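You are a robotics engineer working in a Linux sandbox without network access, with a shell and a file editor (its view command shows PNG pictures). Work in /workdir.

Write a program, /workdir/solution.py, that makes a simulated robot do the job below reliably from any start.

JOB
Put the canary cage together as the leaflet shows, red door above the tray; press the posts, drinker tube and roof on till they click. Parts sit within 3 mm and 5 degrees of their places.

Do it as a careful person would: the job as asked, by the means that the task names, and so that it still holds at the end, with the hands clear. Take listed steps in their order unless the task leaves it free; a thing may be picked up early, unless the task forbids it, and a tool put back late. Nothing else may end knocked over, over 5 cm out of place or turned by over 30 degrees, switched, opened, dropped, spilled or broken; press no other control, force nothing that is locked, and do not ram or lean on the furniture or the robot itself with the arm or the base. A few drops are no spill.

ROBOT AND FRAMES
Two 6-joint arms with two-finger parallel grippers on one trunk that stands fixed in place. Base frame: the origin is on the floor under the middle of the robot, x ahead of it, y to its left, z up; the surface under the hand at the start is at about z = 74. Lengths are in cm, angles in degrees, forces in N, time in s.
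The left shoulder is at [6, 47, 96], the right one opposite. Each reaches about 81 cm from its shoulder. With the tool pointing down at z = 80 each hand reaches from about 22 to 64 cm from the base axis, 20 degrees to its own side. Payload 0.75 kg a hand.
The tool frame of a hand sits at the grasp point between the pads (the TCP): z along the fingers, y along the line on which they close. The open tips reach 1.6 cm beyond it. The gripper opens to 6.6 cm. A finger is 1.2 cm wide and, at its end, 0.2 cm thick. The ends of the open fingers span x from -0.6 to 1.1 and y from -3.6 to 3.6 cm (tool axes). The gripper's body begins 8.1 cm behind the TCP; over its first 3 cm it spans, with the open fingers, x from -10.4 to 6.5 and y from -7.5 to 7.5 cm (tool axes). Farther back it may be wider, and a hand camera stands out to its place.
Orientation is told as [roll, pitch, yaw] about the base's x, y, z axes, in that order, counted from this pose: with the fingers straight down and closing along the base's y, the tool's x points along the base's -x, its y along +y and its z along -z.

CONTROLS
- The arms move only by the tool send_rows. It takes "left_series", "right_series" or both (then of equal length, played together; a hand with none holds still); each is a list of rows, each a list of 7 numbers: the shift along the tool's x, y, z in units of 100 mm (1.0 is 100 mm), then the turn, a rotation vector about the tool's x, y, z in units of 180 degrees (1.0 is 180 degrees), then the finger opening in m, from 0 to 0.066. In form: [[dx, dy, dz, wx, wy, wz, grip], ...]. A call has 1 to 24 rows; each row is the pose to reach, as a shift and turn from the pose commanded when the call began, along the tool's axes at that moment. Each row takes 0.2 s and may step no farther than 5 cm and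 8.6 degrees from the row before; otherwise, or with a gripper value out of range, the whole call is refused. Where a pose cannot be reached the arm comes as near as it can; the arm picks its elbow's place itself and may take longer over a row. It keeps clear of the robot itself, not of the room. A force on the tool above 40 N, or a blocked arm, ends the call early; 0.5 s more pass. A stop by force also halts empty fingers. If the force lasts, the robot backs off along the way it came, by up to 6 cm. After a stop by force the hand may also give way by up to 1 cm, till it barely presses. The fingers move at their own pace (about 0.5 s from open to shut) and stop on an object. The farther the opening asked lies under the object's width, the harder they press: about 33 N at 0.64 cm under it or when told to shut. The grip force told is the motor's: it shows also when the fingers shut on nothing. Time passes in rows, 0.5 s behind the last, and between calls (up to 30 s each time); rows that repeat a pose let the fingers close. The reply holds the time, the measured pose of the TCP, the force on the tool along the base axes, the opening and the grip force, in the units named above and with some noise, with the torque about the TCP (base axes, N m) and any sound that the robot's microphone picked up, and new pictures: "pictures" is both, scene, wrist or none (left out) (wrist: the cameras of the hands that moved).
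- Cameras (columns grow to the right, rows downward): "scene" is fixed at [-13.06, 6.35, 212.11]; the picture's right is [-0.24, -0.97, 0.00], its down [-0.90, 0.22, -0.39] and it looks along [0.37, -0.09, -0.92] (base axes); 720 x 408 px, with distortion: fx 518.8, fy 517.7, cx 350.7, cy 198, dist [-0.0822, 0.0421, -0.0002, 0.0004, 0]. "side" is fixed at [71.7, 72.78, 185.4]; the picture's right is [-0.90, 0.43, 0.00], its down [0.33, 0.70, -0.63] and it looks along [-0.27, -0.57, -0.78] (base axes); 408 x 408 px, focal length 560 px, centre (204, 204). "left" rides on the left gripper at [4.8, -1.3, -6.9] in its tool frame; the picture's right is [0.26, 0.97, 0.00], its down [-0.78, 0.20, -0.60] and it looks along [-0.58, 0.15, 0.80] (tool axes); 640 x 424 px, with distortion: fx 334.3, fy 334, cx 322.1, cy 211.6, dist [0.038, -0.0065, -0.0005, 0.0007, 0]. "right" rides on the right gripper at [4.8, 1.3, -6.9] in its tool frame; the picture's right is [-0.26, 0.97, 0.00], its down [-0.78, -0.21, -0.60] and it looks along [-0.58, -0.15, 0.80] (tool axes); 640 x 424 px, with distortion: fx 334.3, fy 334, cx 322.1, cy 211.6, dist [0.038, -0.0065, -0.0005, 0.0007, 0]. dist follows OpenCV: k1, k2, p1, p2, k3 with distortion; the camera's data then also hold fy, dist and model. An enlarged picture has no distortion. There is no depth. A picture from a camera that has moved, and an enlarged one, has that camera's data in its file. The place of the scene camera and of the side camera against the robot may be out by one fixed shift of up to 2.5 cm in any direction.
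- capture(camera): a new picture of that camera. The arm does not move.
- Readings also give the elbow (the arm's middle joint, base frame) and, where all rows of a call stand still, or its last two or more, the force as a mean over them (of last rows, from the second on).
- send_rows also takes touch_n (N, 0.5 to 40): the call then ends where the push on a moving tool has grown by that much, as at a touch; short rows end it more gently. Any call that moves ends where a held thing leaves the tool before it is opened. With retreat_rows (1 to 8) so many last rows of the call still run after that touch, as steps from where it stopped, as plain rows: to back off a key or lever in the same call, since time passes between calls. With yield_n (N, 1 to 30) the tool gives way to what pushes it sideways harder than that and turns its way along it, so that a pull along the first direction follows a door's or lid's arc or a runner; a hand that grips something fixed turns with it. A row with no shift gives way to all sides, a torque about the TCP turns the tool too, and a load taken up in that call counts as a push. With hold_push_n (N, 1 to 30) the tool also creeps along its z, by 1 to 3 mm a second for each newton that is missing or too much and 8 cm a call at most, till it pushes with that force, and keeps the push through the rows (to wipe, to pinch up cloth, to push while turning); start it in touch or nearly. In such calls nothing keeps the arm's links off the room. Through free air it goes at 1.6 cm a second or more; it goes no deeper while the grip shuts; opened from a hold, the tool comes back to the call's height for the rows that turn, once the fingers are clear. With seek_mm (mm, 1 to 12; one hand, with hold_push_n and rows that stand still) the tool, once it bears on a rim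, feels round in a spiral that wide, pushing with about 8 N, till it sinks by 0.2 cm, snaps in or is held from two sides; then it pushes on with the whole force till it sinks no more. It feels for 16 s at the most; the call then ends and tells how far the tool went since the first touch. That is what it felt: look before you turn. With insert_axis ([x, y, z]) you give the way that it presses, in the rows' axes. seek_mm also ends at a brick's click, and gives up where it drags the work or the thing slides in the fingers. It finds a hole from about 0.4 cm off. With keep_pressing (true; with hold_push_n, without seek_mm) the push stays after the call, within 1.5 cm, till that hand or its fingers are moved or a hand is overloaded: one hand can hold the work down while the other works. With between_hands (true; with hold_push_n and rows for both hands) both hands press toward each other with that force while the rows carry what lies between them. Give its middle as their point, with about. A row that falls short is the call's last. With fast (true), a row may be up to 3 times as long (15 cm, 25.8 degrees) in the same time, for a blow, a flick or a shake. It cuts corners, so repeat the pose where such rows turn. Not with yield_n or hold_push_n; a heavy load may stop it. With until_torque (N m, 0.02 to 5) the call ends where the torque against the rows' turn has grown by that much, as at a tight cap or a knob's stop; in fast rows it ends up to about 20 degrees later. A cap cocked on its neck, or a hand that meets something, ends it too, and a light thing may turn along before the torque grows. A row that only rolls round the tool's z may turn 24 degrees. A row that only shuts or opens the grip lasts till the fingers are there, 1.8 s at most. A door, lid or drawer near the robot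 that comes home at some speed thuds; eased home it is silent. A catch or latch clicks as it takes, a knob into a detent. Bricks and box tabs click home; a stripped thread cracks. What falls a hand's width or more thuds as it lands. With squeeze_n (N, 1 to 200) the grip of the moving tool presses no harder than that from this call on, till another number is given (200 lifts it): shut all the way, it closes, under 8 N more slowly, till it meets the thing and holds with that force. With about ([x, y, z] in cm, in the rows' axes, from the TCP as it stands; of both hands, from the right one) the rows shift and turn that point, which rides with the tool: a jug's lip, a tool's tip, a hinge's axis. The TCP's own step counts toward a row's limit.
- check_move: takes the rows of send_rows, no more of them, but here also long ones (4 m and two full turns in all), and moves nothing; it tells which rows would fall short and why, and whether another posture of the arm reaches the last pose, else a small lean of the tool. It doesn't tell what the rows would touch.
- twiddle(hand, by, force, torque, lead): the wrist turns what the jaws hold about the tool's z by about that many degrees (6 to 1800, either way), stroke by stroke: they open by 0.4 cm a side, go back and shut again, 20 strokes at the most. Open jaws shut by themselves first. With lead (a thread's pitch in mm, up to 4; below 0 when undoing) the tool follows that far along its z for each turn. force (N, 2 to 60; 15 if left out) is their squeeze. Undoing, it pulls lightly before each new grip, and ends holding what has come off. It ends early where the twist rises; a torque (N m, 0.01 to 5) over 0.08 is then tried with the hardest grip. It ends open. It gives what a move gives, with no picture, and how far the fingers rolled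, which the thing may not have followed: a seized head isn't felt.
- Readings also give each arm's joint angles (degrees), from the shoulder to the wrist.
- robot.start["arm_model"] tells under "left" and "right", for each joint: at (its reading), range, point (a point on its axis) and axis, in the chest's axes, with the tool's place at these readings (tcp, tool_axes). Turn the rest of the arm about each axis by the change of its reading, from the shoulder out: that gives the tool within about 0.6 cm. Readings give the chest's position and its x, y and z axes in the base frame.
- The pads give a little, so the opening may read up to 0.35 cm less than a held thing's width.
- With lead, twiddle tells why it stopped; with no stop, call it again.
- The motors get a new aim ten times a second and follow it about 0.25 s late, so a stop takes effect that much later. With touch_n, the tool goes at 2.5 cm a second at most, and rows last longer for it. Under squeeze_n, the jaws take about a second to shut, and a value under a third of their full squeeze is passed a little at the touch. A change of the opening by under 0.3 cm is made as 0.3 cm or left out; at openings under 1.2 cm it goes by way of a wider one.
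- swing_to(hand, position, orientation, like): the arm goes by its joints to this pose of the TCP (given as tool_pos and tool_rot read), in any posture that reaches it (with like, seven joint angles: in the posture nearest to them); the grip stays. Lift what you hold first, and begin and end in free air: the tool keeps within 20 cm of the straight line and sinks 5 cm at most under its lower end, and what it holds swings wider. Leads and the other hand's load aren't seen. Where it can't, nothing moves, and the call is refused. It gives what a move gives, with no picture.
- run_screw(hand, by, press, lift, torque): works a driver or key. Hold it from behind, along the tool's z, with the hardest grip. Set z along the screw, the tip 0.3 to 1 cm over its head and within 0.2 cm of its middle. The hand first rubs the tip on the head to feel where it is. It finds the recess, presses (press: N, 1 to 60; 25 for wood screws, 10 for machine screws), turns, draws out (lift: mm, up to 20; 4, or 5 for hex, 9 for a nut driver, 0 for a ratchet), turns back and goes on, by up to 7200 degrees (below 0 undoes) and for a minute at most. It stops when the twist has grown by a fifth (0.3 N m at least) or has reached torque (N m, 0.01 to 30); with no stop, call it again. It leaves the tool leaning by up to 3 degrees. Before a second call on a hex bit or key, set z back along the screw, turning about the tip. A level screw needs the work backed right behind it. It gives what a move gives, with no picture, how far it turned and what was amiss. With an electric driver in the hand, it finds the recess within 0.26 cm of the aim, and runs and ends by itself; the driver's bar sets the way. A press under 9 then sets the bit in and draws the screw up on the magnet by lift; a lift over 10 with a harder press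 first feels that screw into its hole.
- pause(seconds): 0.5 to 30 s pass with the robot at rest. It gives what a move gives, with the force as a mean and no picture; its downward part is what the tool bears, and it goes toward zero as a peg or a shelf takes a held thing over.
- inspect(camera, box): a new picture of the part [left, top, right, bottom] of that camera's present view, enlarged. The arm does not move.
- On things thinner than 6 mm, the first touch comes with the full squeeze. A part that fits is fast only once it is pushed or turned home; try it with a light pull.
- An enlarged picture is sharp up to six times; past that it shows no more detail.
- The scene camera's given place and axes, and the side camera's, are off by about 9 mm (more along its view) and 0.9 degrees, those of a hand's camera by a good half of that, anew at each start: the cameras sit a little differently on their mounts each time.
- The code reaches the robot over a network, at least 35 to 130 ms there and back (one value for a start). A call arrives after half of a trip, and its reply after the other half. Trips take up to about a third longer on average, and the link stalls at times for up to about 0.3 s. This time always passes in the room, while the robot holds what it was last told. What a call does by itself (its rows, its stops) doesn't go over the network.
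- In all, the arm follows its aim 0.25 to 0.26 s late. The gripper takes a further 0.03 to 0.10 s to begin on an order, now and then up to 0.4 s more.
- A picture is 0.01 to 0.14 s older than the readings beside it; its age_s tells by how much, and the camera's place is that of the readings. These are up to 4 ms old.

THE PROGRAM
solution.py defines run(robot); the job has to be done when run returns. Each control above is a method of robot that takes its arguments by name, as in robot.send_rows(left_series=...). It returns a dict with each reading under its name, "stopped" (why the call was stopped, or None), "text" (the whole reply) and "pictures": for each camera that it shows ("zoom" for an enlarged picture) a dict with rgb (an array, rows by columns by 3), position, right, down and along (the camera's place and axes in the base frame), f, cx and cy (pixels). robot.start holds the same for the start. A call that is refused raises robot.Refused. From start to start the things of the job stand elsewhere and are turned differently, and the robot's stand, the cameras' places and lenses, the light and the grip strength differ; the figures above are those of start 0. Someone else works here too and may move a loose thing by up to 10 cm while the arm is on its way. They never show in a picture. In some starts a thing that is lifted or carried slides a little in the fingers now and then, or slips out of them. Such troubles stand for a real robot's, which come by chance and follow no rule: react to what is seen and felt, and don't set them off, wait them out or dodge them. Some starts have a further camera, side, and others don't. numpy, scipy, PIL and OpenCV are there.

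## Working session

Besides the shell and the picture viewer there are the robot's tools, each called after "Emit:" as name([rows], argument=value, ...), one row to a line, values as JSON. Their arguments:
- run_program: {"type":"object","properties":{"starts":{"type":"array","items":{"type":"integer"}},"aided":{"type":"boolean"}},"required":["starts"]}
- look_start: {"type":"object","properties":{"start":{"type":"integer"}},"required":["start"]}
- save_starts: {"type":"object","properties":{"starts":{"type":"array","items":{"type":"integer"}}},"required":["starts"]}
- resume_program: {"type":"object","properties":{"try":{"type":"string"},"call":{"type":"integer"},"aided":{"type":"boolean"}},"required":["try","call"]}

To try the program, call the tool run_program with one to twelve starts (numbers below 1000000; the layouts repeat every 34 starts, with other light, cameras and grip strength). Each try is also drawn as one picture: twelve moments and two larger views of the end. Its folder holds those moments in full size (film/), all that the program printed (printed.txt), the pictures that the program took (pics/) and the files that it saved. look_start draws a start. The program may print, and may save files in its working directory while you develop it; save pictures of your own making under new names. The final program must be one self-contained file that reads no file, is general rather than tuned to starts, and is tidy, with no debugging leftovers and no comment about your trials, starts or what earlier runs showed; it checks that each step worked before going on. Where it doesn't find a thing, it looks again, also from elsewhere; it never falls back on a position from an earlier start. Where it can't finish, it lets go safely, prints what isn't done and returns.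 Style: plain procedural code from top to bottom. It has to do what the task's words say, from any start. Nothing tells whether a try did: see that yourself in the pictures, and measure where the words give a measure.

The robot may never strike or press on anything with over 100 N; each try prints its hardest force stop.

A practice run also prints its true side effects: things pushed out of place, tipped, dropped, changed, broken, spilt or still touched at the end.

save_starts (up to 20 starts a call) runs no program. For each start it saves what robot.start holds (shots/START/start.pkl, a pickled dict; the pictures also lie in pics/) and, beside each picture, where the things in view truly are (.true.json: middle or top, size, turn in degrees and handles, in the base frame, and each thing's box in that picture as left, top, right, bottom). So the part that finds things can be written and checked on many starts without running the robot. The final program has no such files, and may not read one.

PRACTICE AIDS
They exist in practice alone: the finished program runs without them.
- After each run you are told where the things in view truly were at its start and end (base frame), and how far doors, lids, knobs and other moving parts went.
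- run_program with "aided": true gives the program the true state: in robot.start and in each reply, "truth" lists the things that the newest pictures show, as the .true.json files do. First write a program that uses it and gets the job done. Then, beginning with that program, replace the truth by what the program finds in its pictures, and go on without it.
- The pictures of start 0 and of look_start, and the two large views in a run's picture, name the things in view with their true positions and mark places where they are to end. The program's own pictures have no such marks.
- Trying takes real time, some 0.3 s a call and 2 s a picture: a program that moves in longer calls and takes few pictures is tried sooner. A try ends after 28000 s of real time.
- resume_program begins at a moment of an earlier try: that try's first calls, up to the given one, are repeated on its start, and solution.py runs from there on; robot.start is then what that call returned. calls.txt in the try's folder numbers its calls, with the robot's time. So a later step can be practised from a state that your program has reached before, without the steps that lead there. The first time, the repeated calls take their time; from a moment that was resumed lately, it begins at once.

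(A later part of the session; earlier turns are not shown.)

```bash
cd /workdir/dev; wc -l src/*.py *.py; cat src/a_geom.py src/b_shapes.py
```

```text
   213 src/a_geom.py
   145 src/b_shapes.py
   209 src/c_vision.py
    85 src/d_arm.py
   117 src/e_belief.py
   233 src/f_motion.py
   175 src/g_look.py
   221 src/h_survey.py
   282 src/i_plan.py
    63 src/k_steps.py
    16 dry.py
   113 dv.py
    28 ev.py
    39 exp.py
    12 hv.py
    24 kin0.py
    54 lib0.py
    14 m.py
    12 m_cuttle.py
    15 m_feeder.py
    14 m_fing.py
    16 m_foot.py
    11 m_grille.py
    22 m_panel.py
    20 m_perch.py
    22 m_post.py
    25 m_rack.py
    18 m_roof.py
    13 m_tray.py
    14 m_tube.py
    13 mont.py
    33 ortho.py
    13 ovs.py
    15 plot.py
    13 rot.py
     3 t.py
    41 t2.py
    34 ts.py
    22 vw.py
    43 wb.py
  2475 total
import itertools
from functools import lru_cache
from types import SimpleNamespace

import cv2
import numpy as np
from numpy.linalg import inv, norm
from scipy.spatial import ConvexHull, cKDTree
from scipy.spatial.transform import Rotation

cv2.setNumThreads(1)

TABLE = 74.0
HANDS = ("left", "right")
OTHER = {"left": "right", "right": "left"}

state = SimpleNamespace()
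arms = {}
things = {}


class Trouble(Exception):
    """A step could not be done this way."""


# ---------------------------------------------------------------- poses (cm, degrees)

def frame(rot=None, pos=(0, 0, 0)):
    pose = np.eye(4)
    if rot is not None:
        pose[:3, :3] = rot
    pose[:3, 3] = pos
    return pose


def shift(x=0.0, y=0.0, z=0.0):
    return frame(None, (x, y, z))


def turn(axis, degrees):
    c, s = np.cos(np.radians(degrees)), np.sin(np.radians(degrees))
    i, j = {"x": (1, 2), "y": (2, 0), "z": (0, 1)}[axis]
    pose = np.eye(4)
    pose[i, i], pose[i, j], pose[j, i], pose[j, j] = c, -s, s, c
    return pose


def twist(vector):
    """Pose from a shift (cm) and a rotation vector (radians)."""
    return frame(cv2.Rodrigues(np.array(vector[3:], float))[0], vector[:3])


def untwist(pose):
    return np.r_[pose[:3, 3], Rotation.from_matrix(pose[:3, :3]).as_rotvec()]


def apply(pose, points):
    return np.asarray(points, float) @ pose[:3, :3].T + pose[:3, 3]


def skew(v):
    return np.array([[0, -v[2], v[1]], [v[2], 0, -v[0]], [-v[1], v[0], 0.0]])


def adjoint(pose):
    """Maps a small motion in the axes of pose to the same motion in its parent's axes."""
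    matrix = np.zeros((6, 6))
    matrix[:3, :3] = matrix[3:, 3:] = pose[:3, :3]
    matrix[:3, 3:] = skew(pose[:3, 3]) @ pose[:3, :3]
    return matrix


def gap(a, b):
    """Distance (cm) and angle (degrees) between two poses."""
    cosine = (np.sum(a[:3, :3] * b[:3, :3]) - 1) / 2
    return norm(a[:3, 3] - b[:3, 3]), np.degrees(np.arccos(np.clip(cosine, -1, 1)))


def blend(a, b, part):
    return a @ twist(untwist(inv(a) @ b) * part)


def spread(cm, degrees, axes=np.eye(4)):
    """Covariance of a pose in its own axes, from standard errors along and about the given axes."""
    carry = adjoint(axes)
    return carry @ np.diag(np.r_[np.ones(3) * cm, np.radians(np.ones(3) * degrees)] ** 2) @ carry.T


def yaw_of(pose):
    return np.degrees(np.arctan2(pose[1, 0], pose[0, 0]))


def wrap(degrees, period=360):
    return (degrees + period / 2) % period - period / 2


DOWN = turn("y", 180)


# ---------------------------------------------------------------- shapes made of convex solids

GREEN, WHITE, YELLOW, BLUE, PALE, WOOD, BLACK, RED, PINE = range(9)


def solid(points, colour):
    points = np.array(points, float)
    planes = ConvexHull(points).equations
    alike = np.abs(planes[:, None] - planes).max(2) < 1e-6
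    return {"points": points, "planes": planes[~np.tril(alike, -1).any(1)], "colour": colour}


def box(xs, ys, zs, colour):
    return solid(list(itertools.product(xs, ys, zs)), colour)


def taper(levels, colour):
    """Solid through rectangles, each (z, xs, ys)."""
    return solid([(x, y, z) for z, xs, ys in levels for x in xs for y in ys], colour)


def rod(rings, colour, pose=np.eye(4), sides=16, aspect=1.0):
    """Round solid about the z axis of pose, through rings of (z, radius)."""
    angles = np.arange(sides) * 2 * np.pi / sides
    points = [(r * np.cos(a), aspect * r * np.sin(a), z) for z, r in rings for a in angles]
    return solid(apply(pose, points), colour)


def moved(solids, pose):
    return [solid(apply(pose, s["points"]), s["colour"]) for s in solids]


def mirrored(solids, axis=0):
    """The solids and their mirror images along an axis."""
    return solids + moved(solids, np.diag(np.where(np.arange(4) == axis, -1.0, 1.0)))


def join(solids):
    return {"solids": solids, "planes": np.vstack([s["planes"] for s in solids]),
            "first": np.cumsum([0] + [len(s["planes"]) for s in solids[:-1]]),
            "colours": np.array([s["colour"] for s in solids]), "corners": np.vstack([s["points"] for s in solids])}


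def outside(shape, points):
    """How far each point lies outside each solid of the shape (a little less than that off a corner)."""
    return np.maximum.reduceat(shape["planes"][:, :3] @ points.T + shape["planes"][:, 3:], shape["first"])


def edge_points(solids, step):
    """Points along the solids' edges, each with the edge's direction, its two faces' normals and its colour."""
    rows = []
    for s in solids:
        on = np.abs(s["points"] @ s["planes"][:, :3].T + s["planes"][:, 3]) < 1e-6
        a, b = np.nonzero(np.triu(on.T.astype(int) @ on.astype(int), 1) >= 2)
        na, nb = s["planes"][a, :3], s["planes"][b, :3]
        along = np.cross(na, nb)
        along /= norm(along, axis=1)[:, None]
        for k, ends in enumerate(s["points"][both] for both in (on[:, a] & on[:, b]).T):
            p, q = ends[np.argmin(ends @ along[k])], ends[np.argmax(ends @ along[k])]
            count = int(norm(q - p) / step) + 1
            rest = np.r_[along[k], na[k], nb[k], s["colour"], norm(q - p) / count]
            rows.append(np.c_[p + np.outer(np.arange(0.5, count) / count, q - p), np.tile(rest, (count, 1))])
    return np.vstack(rows)


def surface_points(solids, step=1.0):
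    """Corners, and points spread over the edges and faces of solids."""
    points = [s["points"] for s in solids] + [edge_points(solids, step)[:, :3]]
    for s in solids:
        spans = [np.arange(low + step / 2, high, step) for low, high in zip(s["points"].min(0), s["points"].max(0))]
        grid = np.stack(np.meshgrid(*spans), -1).reshape(-1, 3)
        height = grid @ s["planes"][:, :3].T + s["planes"][:, 3]
        on_face = grid - height.max(1)[:, None] * s["planes"][height.argmax(1), :3]
        points.append(on_face[(height.max(1) < 0) & (height.max(1) > -step)])
    points = np.vstack(points)
    return points[np.unique(np.round(points / step * 2), axis=0, return_index=True)[1]]


def make_shape(solids, step=0.25, unseen=()):
    """Joins solids, and lays points along those of their edges that can show in a picture.

    Unseen solids stand for wires and the like: they are in the way of a hand, but not of a look."""
    shape, rows = join(solids), edge_points(solids, step)
    point, along, na, nb = rows[:, 0:3], rows[:, 3:6], rows[:, 6:9], rows[:, 9:12]
    probes = (np.cross(along, na) - 0.1 * na, np.cross(nb, along) - 0.1 * nb, na + nb)
    alike = shape["colours"][:, None] == rows[:, 12]
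    buried = np.sum([((outside(shape, point + 0.01 * probe) < 0) & alike).any(0) for probe in probes], axis=0)
    keep = buried % 2 == 0
    shape.update(point=point[keep], along=along[keep], na=na[keep], nb=nb[keep], colour=rows[keep, 12].astype(int),
                 length=rows[keep, 13], hollow=buried[keep] == 2, cloud=surface_points([*solids, *unseen], 1.5),
                 fine=surface_points([*solids, *unseen], 0.5), whole=join([*solids, *unseen]), unseen=list(unseen))
    return shape


def middle_of(shape):
    return (shape["corners"].min(0) + shape["corners"].max(0)) / 2


def radius_of(shape):
    return norm(shape["corners"] - middle_of(shape), axis=1).max()


def cast(shape, origin, rays):
    """Where (as a multiple of each ray) the rays first meet the shape, and the colour there."""
    height = (shape["planes"][:, :3] @ origin + shape["planes"][:, 3]).astype("f4")
    slope = shape["planes"][:, :3].astype("f4") @ rays.T.astype("f4")
    slope[slope == 0] = 1e-12
    reach = -height[:, None] / slope
    enter = np.maximum.reduceat(np.where(slope < 0, reach, np.float32(0)), shape["first"])
    leave = np.minimum.reduceat(np.where(slope > 0, reach, np.float32(1e6)), shape["first"])
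    enter[(enter >= leave) | (enter == 0)] = np.inf
    nearest = enter.argmin(0)
    reach = enter[nearest, np.arange(len(rays))]
    return reach, np.where(np.isfinite(reach), shape["colours"][nearest], -1)


# ---------------------------------------------------------------- the parts, each upright in its own frame
# The cage's frame is the base's: at the middle of its underside, x along it, the tray slot towards -y.

def base_shape():
    ends = [box((8.42, 11.4), (-7.4, 7.4), (0.3, 2.6), GREEN), box((9, 9.48), (-7.4, 7.4), (2.6, 4.6), GREEN),
            box((10.52, 11.4), (-7.4, 7.4), (2.6, 4.6), GREEN)]
    ends += [box((9.48, 10.52), ys, (2.6, 4.6), GREEN) for ys in ((-7.4, -6.52), (-5.48, 5.48), (6.52, 7.4))]
    return make_shape([box((-11.4, 11.4), (-7.4, 7.4), (0.03, 0.3), GREEN), box((-9, 9), (5.2, 7.4), (0.3, 4.6), GREEN),
                       box((-9, 9), (-7.4, -5.2), (2.1, 4.6), GREEN), *mirrored(ends)])


def grille_shape():
    rim = mirrored([box((8.3, 8.9), (-5.1, 5.1), (0, 0.4), WHITE)]) + mirrored([box((-8.9, 8.9), (4.6, 5.1), (0, 0.4), WHITE)], 1)
    return make_shape([box((-0.6, 0.6), (-5.1, 5.1), (0, 0.4), WHITE), box((-0.28, 0.28), (-1.58, 1.58), (0.4, 2.2), WHITE), *rim],
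                      unseen=[box((-8.3, 8.3), (-4.6, 4.6), (0.1, 0.3), WHITE)])


def tray_shape():
    nose = solid([(x, 6.8, z) for x in (-8.3, 8.3) for z in (0, 1.5)] + [(x, 7.4, z) for x in (-8.05, 8.05) for z in (0.15, 1.35)], WHITE)
    return make_shape([box((-8.3, 8.3), (-5, 6.8), (0, 0.2), WHITE), box((-9, 9), (-5.4, -5), (0, 2), WHITE), nose,
                       box((-1.2, 1.2), (-7.4, -5.4), (0.3, 1.7), WHITE), box((-8.3, 8.3), (-5, -4.8), (0, 1.5), WHITE),
                       *mirrored([box((8, 8.3), (-5, 6.8), (0, 1.5), WHITE)])])


def post_solids():
    """The post's frame lies at the top of its peg."""
    rib = taper([(z, (gap, 0.9), (gap, 0.9)) for z, gap in ((0, 0.25), (13.6, 0.25), (14.1, 0.4))], GREEN)
    return [box((-0.4, 0.4), (-0.4, 0.4), (0, 14.1), GREEN), rod([(14.1, 0.35), (15.05, 0.35), (15.2, 0.2)], GREEN, sides=12),
            *mirrored(mirrored([rib]), 1)]


def post_shape():
    peg = taper([(z, (-half, half), (-half, half)) for z, half in ((0, 0.5), (-1.45, 0.5), (-1.7, 0.33))], GREEN)
    return make_shape([*post_solids(), peg], 0.2)


def panel_frame(half):
    wedge = taper([(0, (0.25 - half, half - 0.25), (-0.06, 0.06)), (0.4, (-half, half), (-0.2, 0.2)), (1, (-half, half), (-0.2, 0.2))], WHITE)
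    return [wedge, box((-half, half), (-0.2, 0.2), (12.7, 13.9), WHITE), *mirrored([box((half - 0.8, half), (-0.2, 0.2), (1, 12.7), WHITE)])]


def window(left, right, sill, top):
    return [box(xs, (-0.2, 0.2), zs, WHITE) for xs, zs in (
        ((left - 0.3, right + 0.3), (sill - 0.8, sill)), ((left - 0.3, right + 0.3), (top, top + 0.3)),
        ((left - 0.3, left), (sill, top)), ((right, right + 0.3), (sill, top)))]


def wires(half, left=0.0, right=0.0, sill=5.0, top=5.0):
    spans = [((-half, left), (1, 12.7)), ((right, half), (1, 12.7)), ((-half, half), (1, sill)), ((-half, half), (top, 12.7))]
    return [box(xs, (-0.08, 0.08), zs, WHITE) for xs, zs in spans]


def cradles():
    cheek = taper([(z, (inner, 0.95), (-0.1, 1.2)) for z, inner in ((6.4, 0.65), (7.5, 0.65), (7.9, 0.87))], GREEN)
    return mirrored(moved([box((-0.95, 0.95), (-0.1, 1.2), (6, 6.4), GREEN), *mirrored([cheek])], shift(4.5)))


def clip_panel_shape():
    clip = [box((-2, 2), (-0.2, 1.7), (4.4, 4.7), YELLOW), box((-2, 2), (-0.2, 0.2), (4.7, 7), YELLOW),
            box((-2, 2), (1.4, 1.7), (4.7, 7), YELLOW), *mirrored([box((1.7, 2), (0.2, 1.4), (4.7, 7), YELLOW)])]
    return make_shape([*panel_frame(9.5), *cradles(), *clip], unseen=wires(8.7))


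def door_panel_shape():
    door = [box((-0.7, 0.7), (-0.4, 0), (8.9, 9.9), RED), box((-2.75, 2.75), (-0.25, -0.1), (9.7, 9.85), RED),
            *mirrored([box((2.6, 2.75), (-0.25, -0.1), (1.2, 9.7), RED)])]
    return make_shape([*panel_frame(9.5), *cradles(), *door, *window(6.1, 8, 4.4, 8.2)], unseen=wires(8.7, 6.1, 8, 4.4, 8.2))


def end_panel_shape():
    return make_shape([*panel_frame(5.5), *window(-1.9, 1.9, 5, 9.2)], unseen=wires(4.7, -1.9, 1.9, 5, 9.2))


def perch_solid():
    return rod([(-5.65, 0.5), (-5.55, 0.6), (5.55, 0.6), (5.65, 0.5)], WOOD, turn("x", 90))


def cuttlebone_shape():
    rings = [(0, 0.82, 0.26), (0.4, 1.18, 0.36), (1.1, 1.45, 0.45), (2.2, 1.58, 0.5)]
    angles = np.arange(12) * np.pi / 6
    return make_shape([solid([(wide * np.cos(a), thick * np.sin(a), s * (3.5 - z))
                              for z, wide, thick in rings for a in angles for s in (-1, 1)], WHITE)], 0.15)


def foot_shape():
    hook = taper([(z, (-0.7, 0.7), (inner, 2.4)) for z, inner in ((2.4, 2.1), (1.9, 2.1), (1.6, 2.25))], BLUE)
    trough = [box((-0.7, 0.7), (1.6, 3.8), (2.4, 2.65), BLUE), box((-0.7, 0.7), (1.6, 1.84), (2.4, 3.4), BLUE),
              box((-0.7, 0.7), (3.56, 3.8), (2.4, 3.4), BLUE), *mirrored([box((0.46, 0.7), (1.6, 3.8), (2.4, 3.4), BLUE)])]
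    return make_shape([rod([(0, 1.5), (3.4, 1.5)], BLUE, sides=24), rod([(3.4, 1.05), (4.05, 1.05), (4.2, 0.9)], BLUE, sides=20),
                       box((-0.8, 0.8), (1, 1.6), (0, 3.4), BLUE), hook, *trough], 0.12)


def feeder_shape():
    hook = taper([(z, (-1.6, 1.6), (inner, 2)) for z, inner in ((3.7, 1.7), (3.2, 1.7), (2.9, 1.85))], YELLOW)
    return make_shape([box((-2.2, 2.2), (-2, 1.2), (0, 0.3), YELLOW), box((-2.2, 2.2), (-2, -1.75), (0, 4), YELLOW),
                       box((-2.2, 2.2), (0.95, 1.2), (0, 4), YELLOW), *mirrored([box((1.95, 2.2), (-2, 1.2), (0, 4), YELLOW)]),
                       box((-1.6, 1.6), (1.2, 2), (3.7, 4), YELLOW), hook], 0.15)


def roof_shape():
    rim = mirrored([box((9.2, 11.2), (-7.2, 7.2), (0, 0.6), GREEN)]) + mirrored([box((-11.2, 11.2), (5.4, 7.2), (0, 0.6), GREEN)], 1)
    dome = taper([(z, (-9.3, 9.3), (-half, half)) for z, half in ((0.6, 5.6), (2, 4.9), (3.2, 3.3), (3.9, 0.8))], WHITE)
    return make_shape([*rim, box((-3.12, 3.12), (-0.63, 0.63), (5.62, 6.86), GREEN),
                       *mirrored([box((2.42, 2.98), (-0.35, 0.35), (3.9, 5.62), GREEN)])], unseen=[dome])


def perch_rack_solids():
    bar = [box((-3, 3), (3.6, 4.4), (0.6, 1.2), WOOD), box((-1.15, 1.15), (3.6, 4.4), (1.2, 1.8), WOOD),
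           *mirrored([box((2.45, 3), (3.6, 4.4), (1.2, 1.8), WOOD)])]
    holder = [box((-1.4, 1.4), ys, (0.6, 2.8), WOOD) for ys in ((-12.2, -11.7), (-8.3, -7.8))]
    return [box((-3, 3), (-12.5, 7), (0, 0.6), WOOD), *mirrored(bar, 1), *holder,
            *mirrored([box((0.6, 1.4), (-12.2, -7.8), (0.6, 2.8), WOOD)])]


def panel_rack_shape():
    blocks = [box((-13.05, 13.05), ys, (0.6, 2.5), WOOD) for ys in ((0.26, 4.6), (5.1, 7.25))]
    return make_shape([box((-13.05, 13.05), (-7.25, 7.25), (0, 0.6), WOOD), *mirrored(blocks, 1)], 0.4)


def post_rack_shape():
    return make_shape([box((-2.2, 2.2), (-10, 10), (0, 2.3), WOOD)], 0.4)


def tube_shape():
    return make_shape([rod([(0, 1.39), (5.65, 1.39), (6.12, 1.1)], PALE, sides=24)], 0.15)


SHAPES = {"base": base_shape(), "grille": grille_shape(), "tray": tray_shape(), "post": post_shape(),
          "clip panel": clip_panel_shape(), "door panel": door_panel_shape(), "end panel": end_panel_shape(),
          "perch": make_shape([perch_solid()], 0.15), "cuttlebone": cuttlebone_shape(), "foot": foot_shape(),
          "feeder": feeder_shape(), "tube": tube_shape(), "roof": roof_shape(), "post rack": post_rack_shape(),
          "panel rack": panel_rack_shape(), "perch rack": make_shape(perch_rack_solids())}

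RACKED = {
    "post rack": {f"post {k + 1}": shift(0, 5 * k - 7.5, 2.3) for k in range(4)},
    "panel rack": {"end panel 1": shift(-7.2, -4.85, 0.6) @ turn("x", 2), "end panel 2": shift(7.2, -4.85, 0.6) @ turn("x", 2),
                   "door panel": shift(0, 0, 0.6) @ turn("x", -1.8),
                   "clip panel": shift(0, 4.85, 0.6) @ turn("z", 180) @ turn("x", -3)},
    "perch rack": {"perch 1": shift(-1.8, 0, 1.8), "perch 2": shift(1.8, 0, 1.8)}}


def kind_of(name):
    return name.rstrip(" 1234")
```

```bash
cd /workdir/dev; cat src/d_arm.py src/e_belief.py
```

```text
# ---------------------------------------------------------------- the arms

SHOULDER = {"left": np.array([6, 47, 96.0]), "right": np.array([6, -47, 96.0])}
DECK, DECK_EDGE = 83.2, 17.6
DECK_SHAPE = join([box((-20, DECK_EDGE), (-62, 62), (DECK - 2.5, DECK), BLACK)])
LOWEST = np.array([-170, -98, 24, -168, 12, -168])
HIGHEST = np.array([170, 66, 172, 168, 120, 168])
LIMB = join([box((-3, 3), (-3, 3), (0, 33), BLACK)])
LIMB["cloud"] = surface_points(LIMB["solids"], 2.0)
FINGER = [(1.6, 0.6, 0.22), (-2.5, 1.8, 1.5), (-5, 2.95, 2.15), (-5.8, 2.95, 2.15), (-7.7, 2.3, 2.15)]
BODY = [box((-2.4, 2.7), (-7.5, 7.5), (-10.3, -7.7), BLACK), box((2.7, 6.6), (-2.5, 2.5), (-9.7, -7.1), BLACK),
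        box((-11.8, -2.4), (-2.3, 2.3), (-14.3, -9.4), BLACK), box((-3.3, 3.3), (-3.3, 3.3), (-23, -10.3), BLACK)]
BERTH = np.array([0, 0, 0.1, 0.1, 0.3, 0.3, 0.3, 0.3])


@lru_cache(maxsize=None)
def hand_shape(width):
    """The hand in its tool's axes: two finger tips, two finger roots, and the body."""
    fingers = [taper([(z, (0.14 - half, 0.14 + half), (s * width / 2, s * (width / 2 + thick))) for z, half, thick in levels], BLACK)
               for levels in (FINGER[:2], FINGER[1:]) for s in (-1, 1)]
    shape = join(fingers + BODY)
    shape["cloud"] = surface_points(shape["solids"], 2.0)
    return shape


def link_poses(hand, q):
    """Poses of the six links; each joint turns about the z or y axis of its link."""
    waist = shift(*SHOULDER[hand]) @ turn("z", q[0])
    upper = waist @ turn("y", q[1])
    elbow = upper @ shift(6, 0, 30) @ turn("y", q[2])
    fore = elbow @ shift(z=30) @ turn("z", q[3])
    wrist = fore @ turn("y", q[4])
    return np.array([waist, upper, elbow, fore, wrist, wrist @ turn("z", q[5]) @ shift(z=20)])


def tool_at(hand, q):
    return link_poses(hand, q)[5]


def joint_twists(links):
    """The motion (a twist at the base frame's origin) that each joint gives per degree."""
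    axes = links[np.arange(6), :3, [2, 1, 1, 2, 1, 2]]
    return np.vstack([np.cross(links[:, :3, 3], axes).T, axes.T]) * np.radians(1)


def solve_joints(hand, pose):
    """Joint angles for one or many poses of the tool, with the elbow up and the wrist bent down; NaN out of reach."""
    x, y, z = np.moveaxis(pose[..., :3, 3] - 20 * pose[..., :3, 2] - SHOULDER[hand], -1, 0)
    upper, kink, reach = np.hypot(30, 6), np.arctan2(6, 30), np.sqrt(x * x + y * y + z * z)
    reach = np.where((reach > 5) & (reach < upper + 30), reach, np.nan)
    lean = np.arctan2(np.hypot(x, y), z) - np.arccos((upper ** 2 + reach ** 2 - 900) / (2 * upper * reach))
    bend, waist = np.arccos((reach ** 2 - upper ** 2 - 900) / (60 * upper)), np.arctan2(y, x)
    c, s, cw, sw = (f(angle)[..., None] for angle in (lean + bend, waist) for f in (np.cos, np.sin))
    ahead = cw * pose[..., 0, :3] + sw * pose[..., 1, :3]
    across, side, along = c * ahead - s * pose[..., 2, :3], cw * pose[..., 1, :3] - sw * pose[..., 0, :3], s * ahead + c * pose[..., 2, :3]
    return np.degrees(np.stack([waist, lean - kink, bend + kink, np.arctan2(side[..., 2], across[..., 2]),
                                np.arccos(np.clip(along[..., 2], -1, 1)), np.arctan2(along[..., 1], -along[..., 0])], -1))


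def strain(hand, q):
    """How awkward true joint angles are for work: 0 at ease, infinite where the arm can't stand so."""
    read = q - arms[hand]["offset"]
    slack = np.minimum(read - LOWEST, HIGHEST - read)
    cost = np.sum(np.maximum(1 - slack / [10, 10, 22, 20, 18, 20], 0) ** 2 * [1, 2, 4, 2, 3, 2], -1)
    return np.where((slack > 0).all(-1), cost, np.inf)


def joints_for(hand, pose):
    """True joint angles for a true pose of the tool, if the arm can work there."""
    q = solve_joints(hand, pose)
    return q if strain(hand, q) < np.inf else None


def joints_now(hand):
    arm = arms[hand]
    return arm["read"] + arm["offset"] + arm["flex"]


def arm_bodies(hand, q=None, width=None):
    """The arm's shapes with their poses: hand, forearm, upper arm."""
    links = link_poses(hand, joints_now(hand) if q is None else q)
    width = round(arms[hand]["width"] if width is None else width, 1)
    return [(hand_shape(max(width, 0.0)), links[5]), (LIMB, links[2]), (LIMB, links[1] @ turn("y", 11))]


# ---------------------------------------------------------------- what is known, and how well
# One Kalman filter holds the arms' joint errors, the cameras' mounts and every thing's pose. A pose is kept against
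# the thing's parent: the room (None), the hand that holds it, or the part that it sits on.

FLEX = np.array([0.07, 0.07, 0.08, 0.15, 0.15, 0.2])


def new_slot(cov):
    size = len(state.cov)
    state.cov = np.pad(state.cov, (0, 6))
    state.cov[size:, size:] = cov
    return slice(size, size + 6)


def add_thing(name, shape, parent, pose, cov):
    things[name] = {"shape": shape, "votes": 0, "slot": things[name]["slot"] if name in things else new_slot(cov)}
    put_thing(name, parent, pose, cov)


def put_thing(name, parent, pose, cov):
    """Starts anew with a thing, at this pose against its parent."""
    things[name].update(parent=parent, pose=pose)
    slot = things[name]["slot"]
    state.cov[slot], state.cov[:, slot] = 0, 0
    state.cov[slot, slot] = cov


def loosen(name, cm, degrees, axes=np.eye(4)):
    slot = things[name]["slot"]
    state.cov[slot, slot] += spread(cm, degrees, axes)


def pose_of(name):
    if name is None:
        return np.eye(4)
    if name in HANDS:
        return tool_at(name, joints_now(name))
    return pose_of(things[name]["parent"]) @ things[name]["pose"]


def slope_of(name):
    """How a hand or thing moves (as a twist at the base frame's origin) with the filter's unknowns."""
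    if name is None:
        return np.zeros((6, len(state.cov)))
    if name in HANDS:
        slope = slope_of(None)
        twists = joint_twists(link_poses(name, joints_now(name)))
        slope[:, arms[name]["offset slot"]] = slope[:, arms[name]["flex slot"]] = twists
        return slope
    slope = slope_of(things[name]["parent"])
    slope[:, things[name]["slot"]] = adjoint(pose_of(name))
    return slope


def gain_of(slope, info, cov):
    """The filter's gain for a sight of slope @ unknowns that holds this information."""
    across = cov @ slope.T
    return across @ np.linalg.solve(np.eye(6) + info @ slope @ across, info)


def learn(slope, change, info):
    """Takes in that slope @ unknowns is best changed by change, after a sight with this information."""
    across = state.cov @ slope.T
    step = across @ np.linalg.solve(slope @ across + 1e-10 * np.eye(6), change)
    state.cov -= gain_of(slope, info, state.cov) @ across.T
    state.cov = (state.cov + state.cov.T) / 2
    for arm in arms.values():
        arm["offset"] += step[arm["offset slot"]]
        arm["flex"] += step[arm["flex slot"]]
    for thing in things.values():
        thing["pose"] = thing["pose"] @ twist(step[thing["slot"]])


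def read_tool(reply, hand):
    rot = Rotation.from_euler("xyz", reply[hand + "_tool_rot"], degrees=True).as_matrix()
    return frame(rot, reply[hand + "_tool_pos"]) @ DOWN


def note(reply):
    """Takes in a reply's readings. The passing part of a joint's error is forgotten as the arm moves."""
    for hand, arm in arms.items():
        if hand + "_tool_pos" not in reply:
            continue
        told = np.delete(reply[hand + "_joint angles"], 2) * np.where([1, 0, 0, 1, 0, 1], -1 if hand == "left" else 1, 1)
        read = solve_joints(hand, read_tool(reply, hand))
        if not np.abs(read - told).max() < 3:
            read = told
        keep = np.exp(-0.02 - np.abs(read - arm.get("read", read)).max() / 20)
        slot = arm["flex slot"]
        state.cov[slot] *= keep
        state.cov[:, slot] *= keep
        state.cov[slot, slot] += np.diag(FLEX ** 2) * (1 - keep ** 2)
        arm.update(read=read, flex=arm["flex"] * keep, width=reply[hand + "_gripper_width"],
                   force=np.array(reply[hand + "_ft_force"], float))
    state.heard += reply.get("text", "")
    return reply


def begin(robot):
    arms.clear()
    things.clear()
    state.robot, state.cov, state.heard, state.lens = robot, np.zeros((0, 0)), "", {}
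    state.random, state.clutter = np.random.default_rng(1), np.zeros((0, 3))
    for hand in HANDS:
        arms[hand] = {"offset": np.zeros(6), "flex": np.zeros(6), "trim": np.zeros(6), "stick": np.zeros(6),
                      "offset slot": new_slot(np.diag([1.5, 0.8, 0.8, 2.5, 2.5, 2.5]) ** 2),
                      "flex slot": new_slot(np.diag(FLEX ** 2)), "aim": None, "grip": 6.6, "holds": None}
    note(robot.start)
    for camera in ("scene", *HANDS):
        shot = robot.start["pictures"][camera]
        state.lens[camera] = lens_of(shot)
        if camera == "scene":
            add_thing("scene camera", None, None, told_pose(shot), spread(1.2, 1.0))
        else:
            add_thing(camera + " camera", None, camera, inv(pose_of(camera)) @ told_pose(shot), spread(0.7, 0.6))
```

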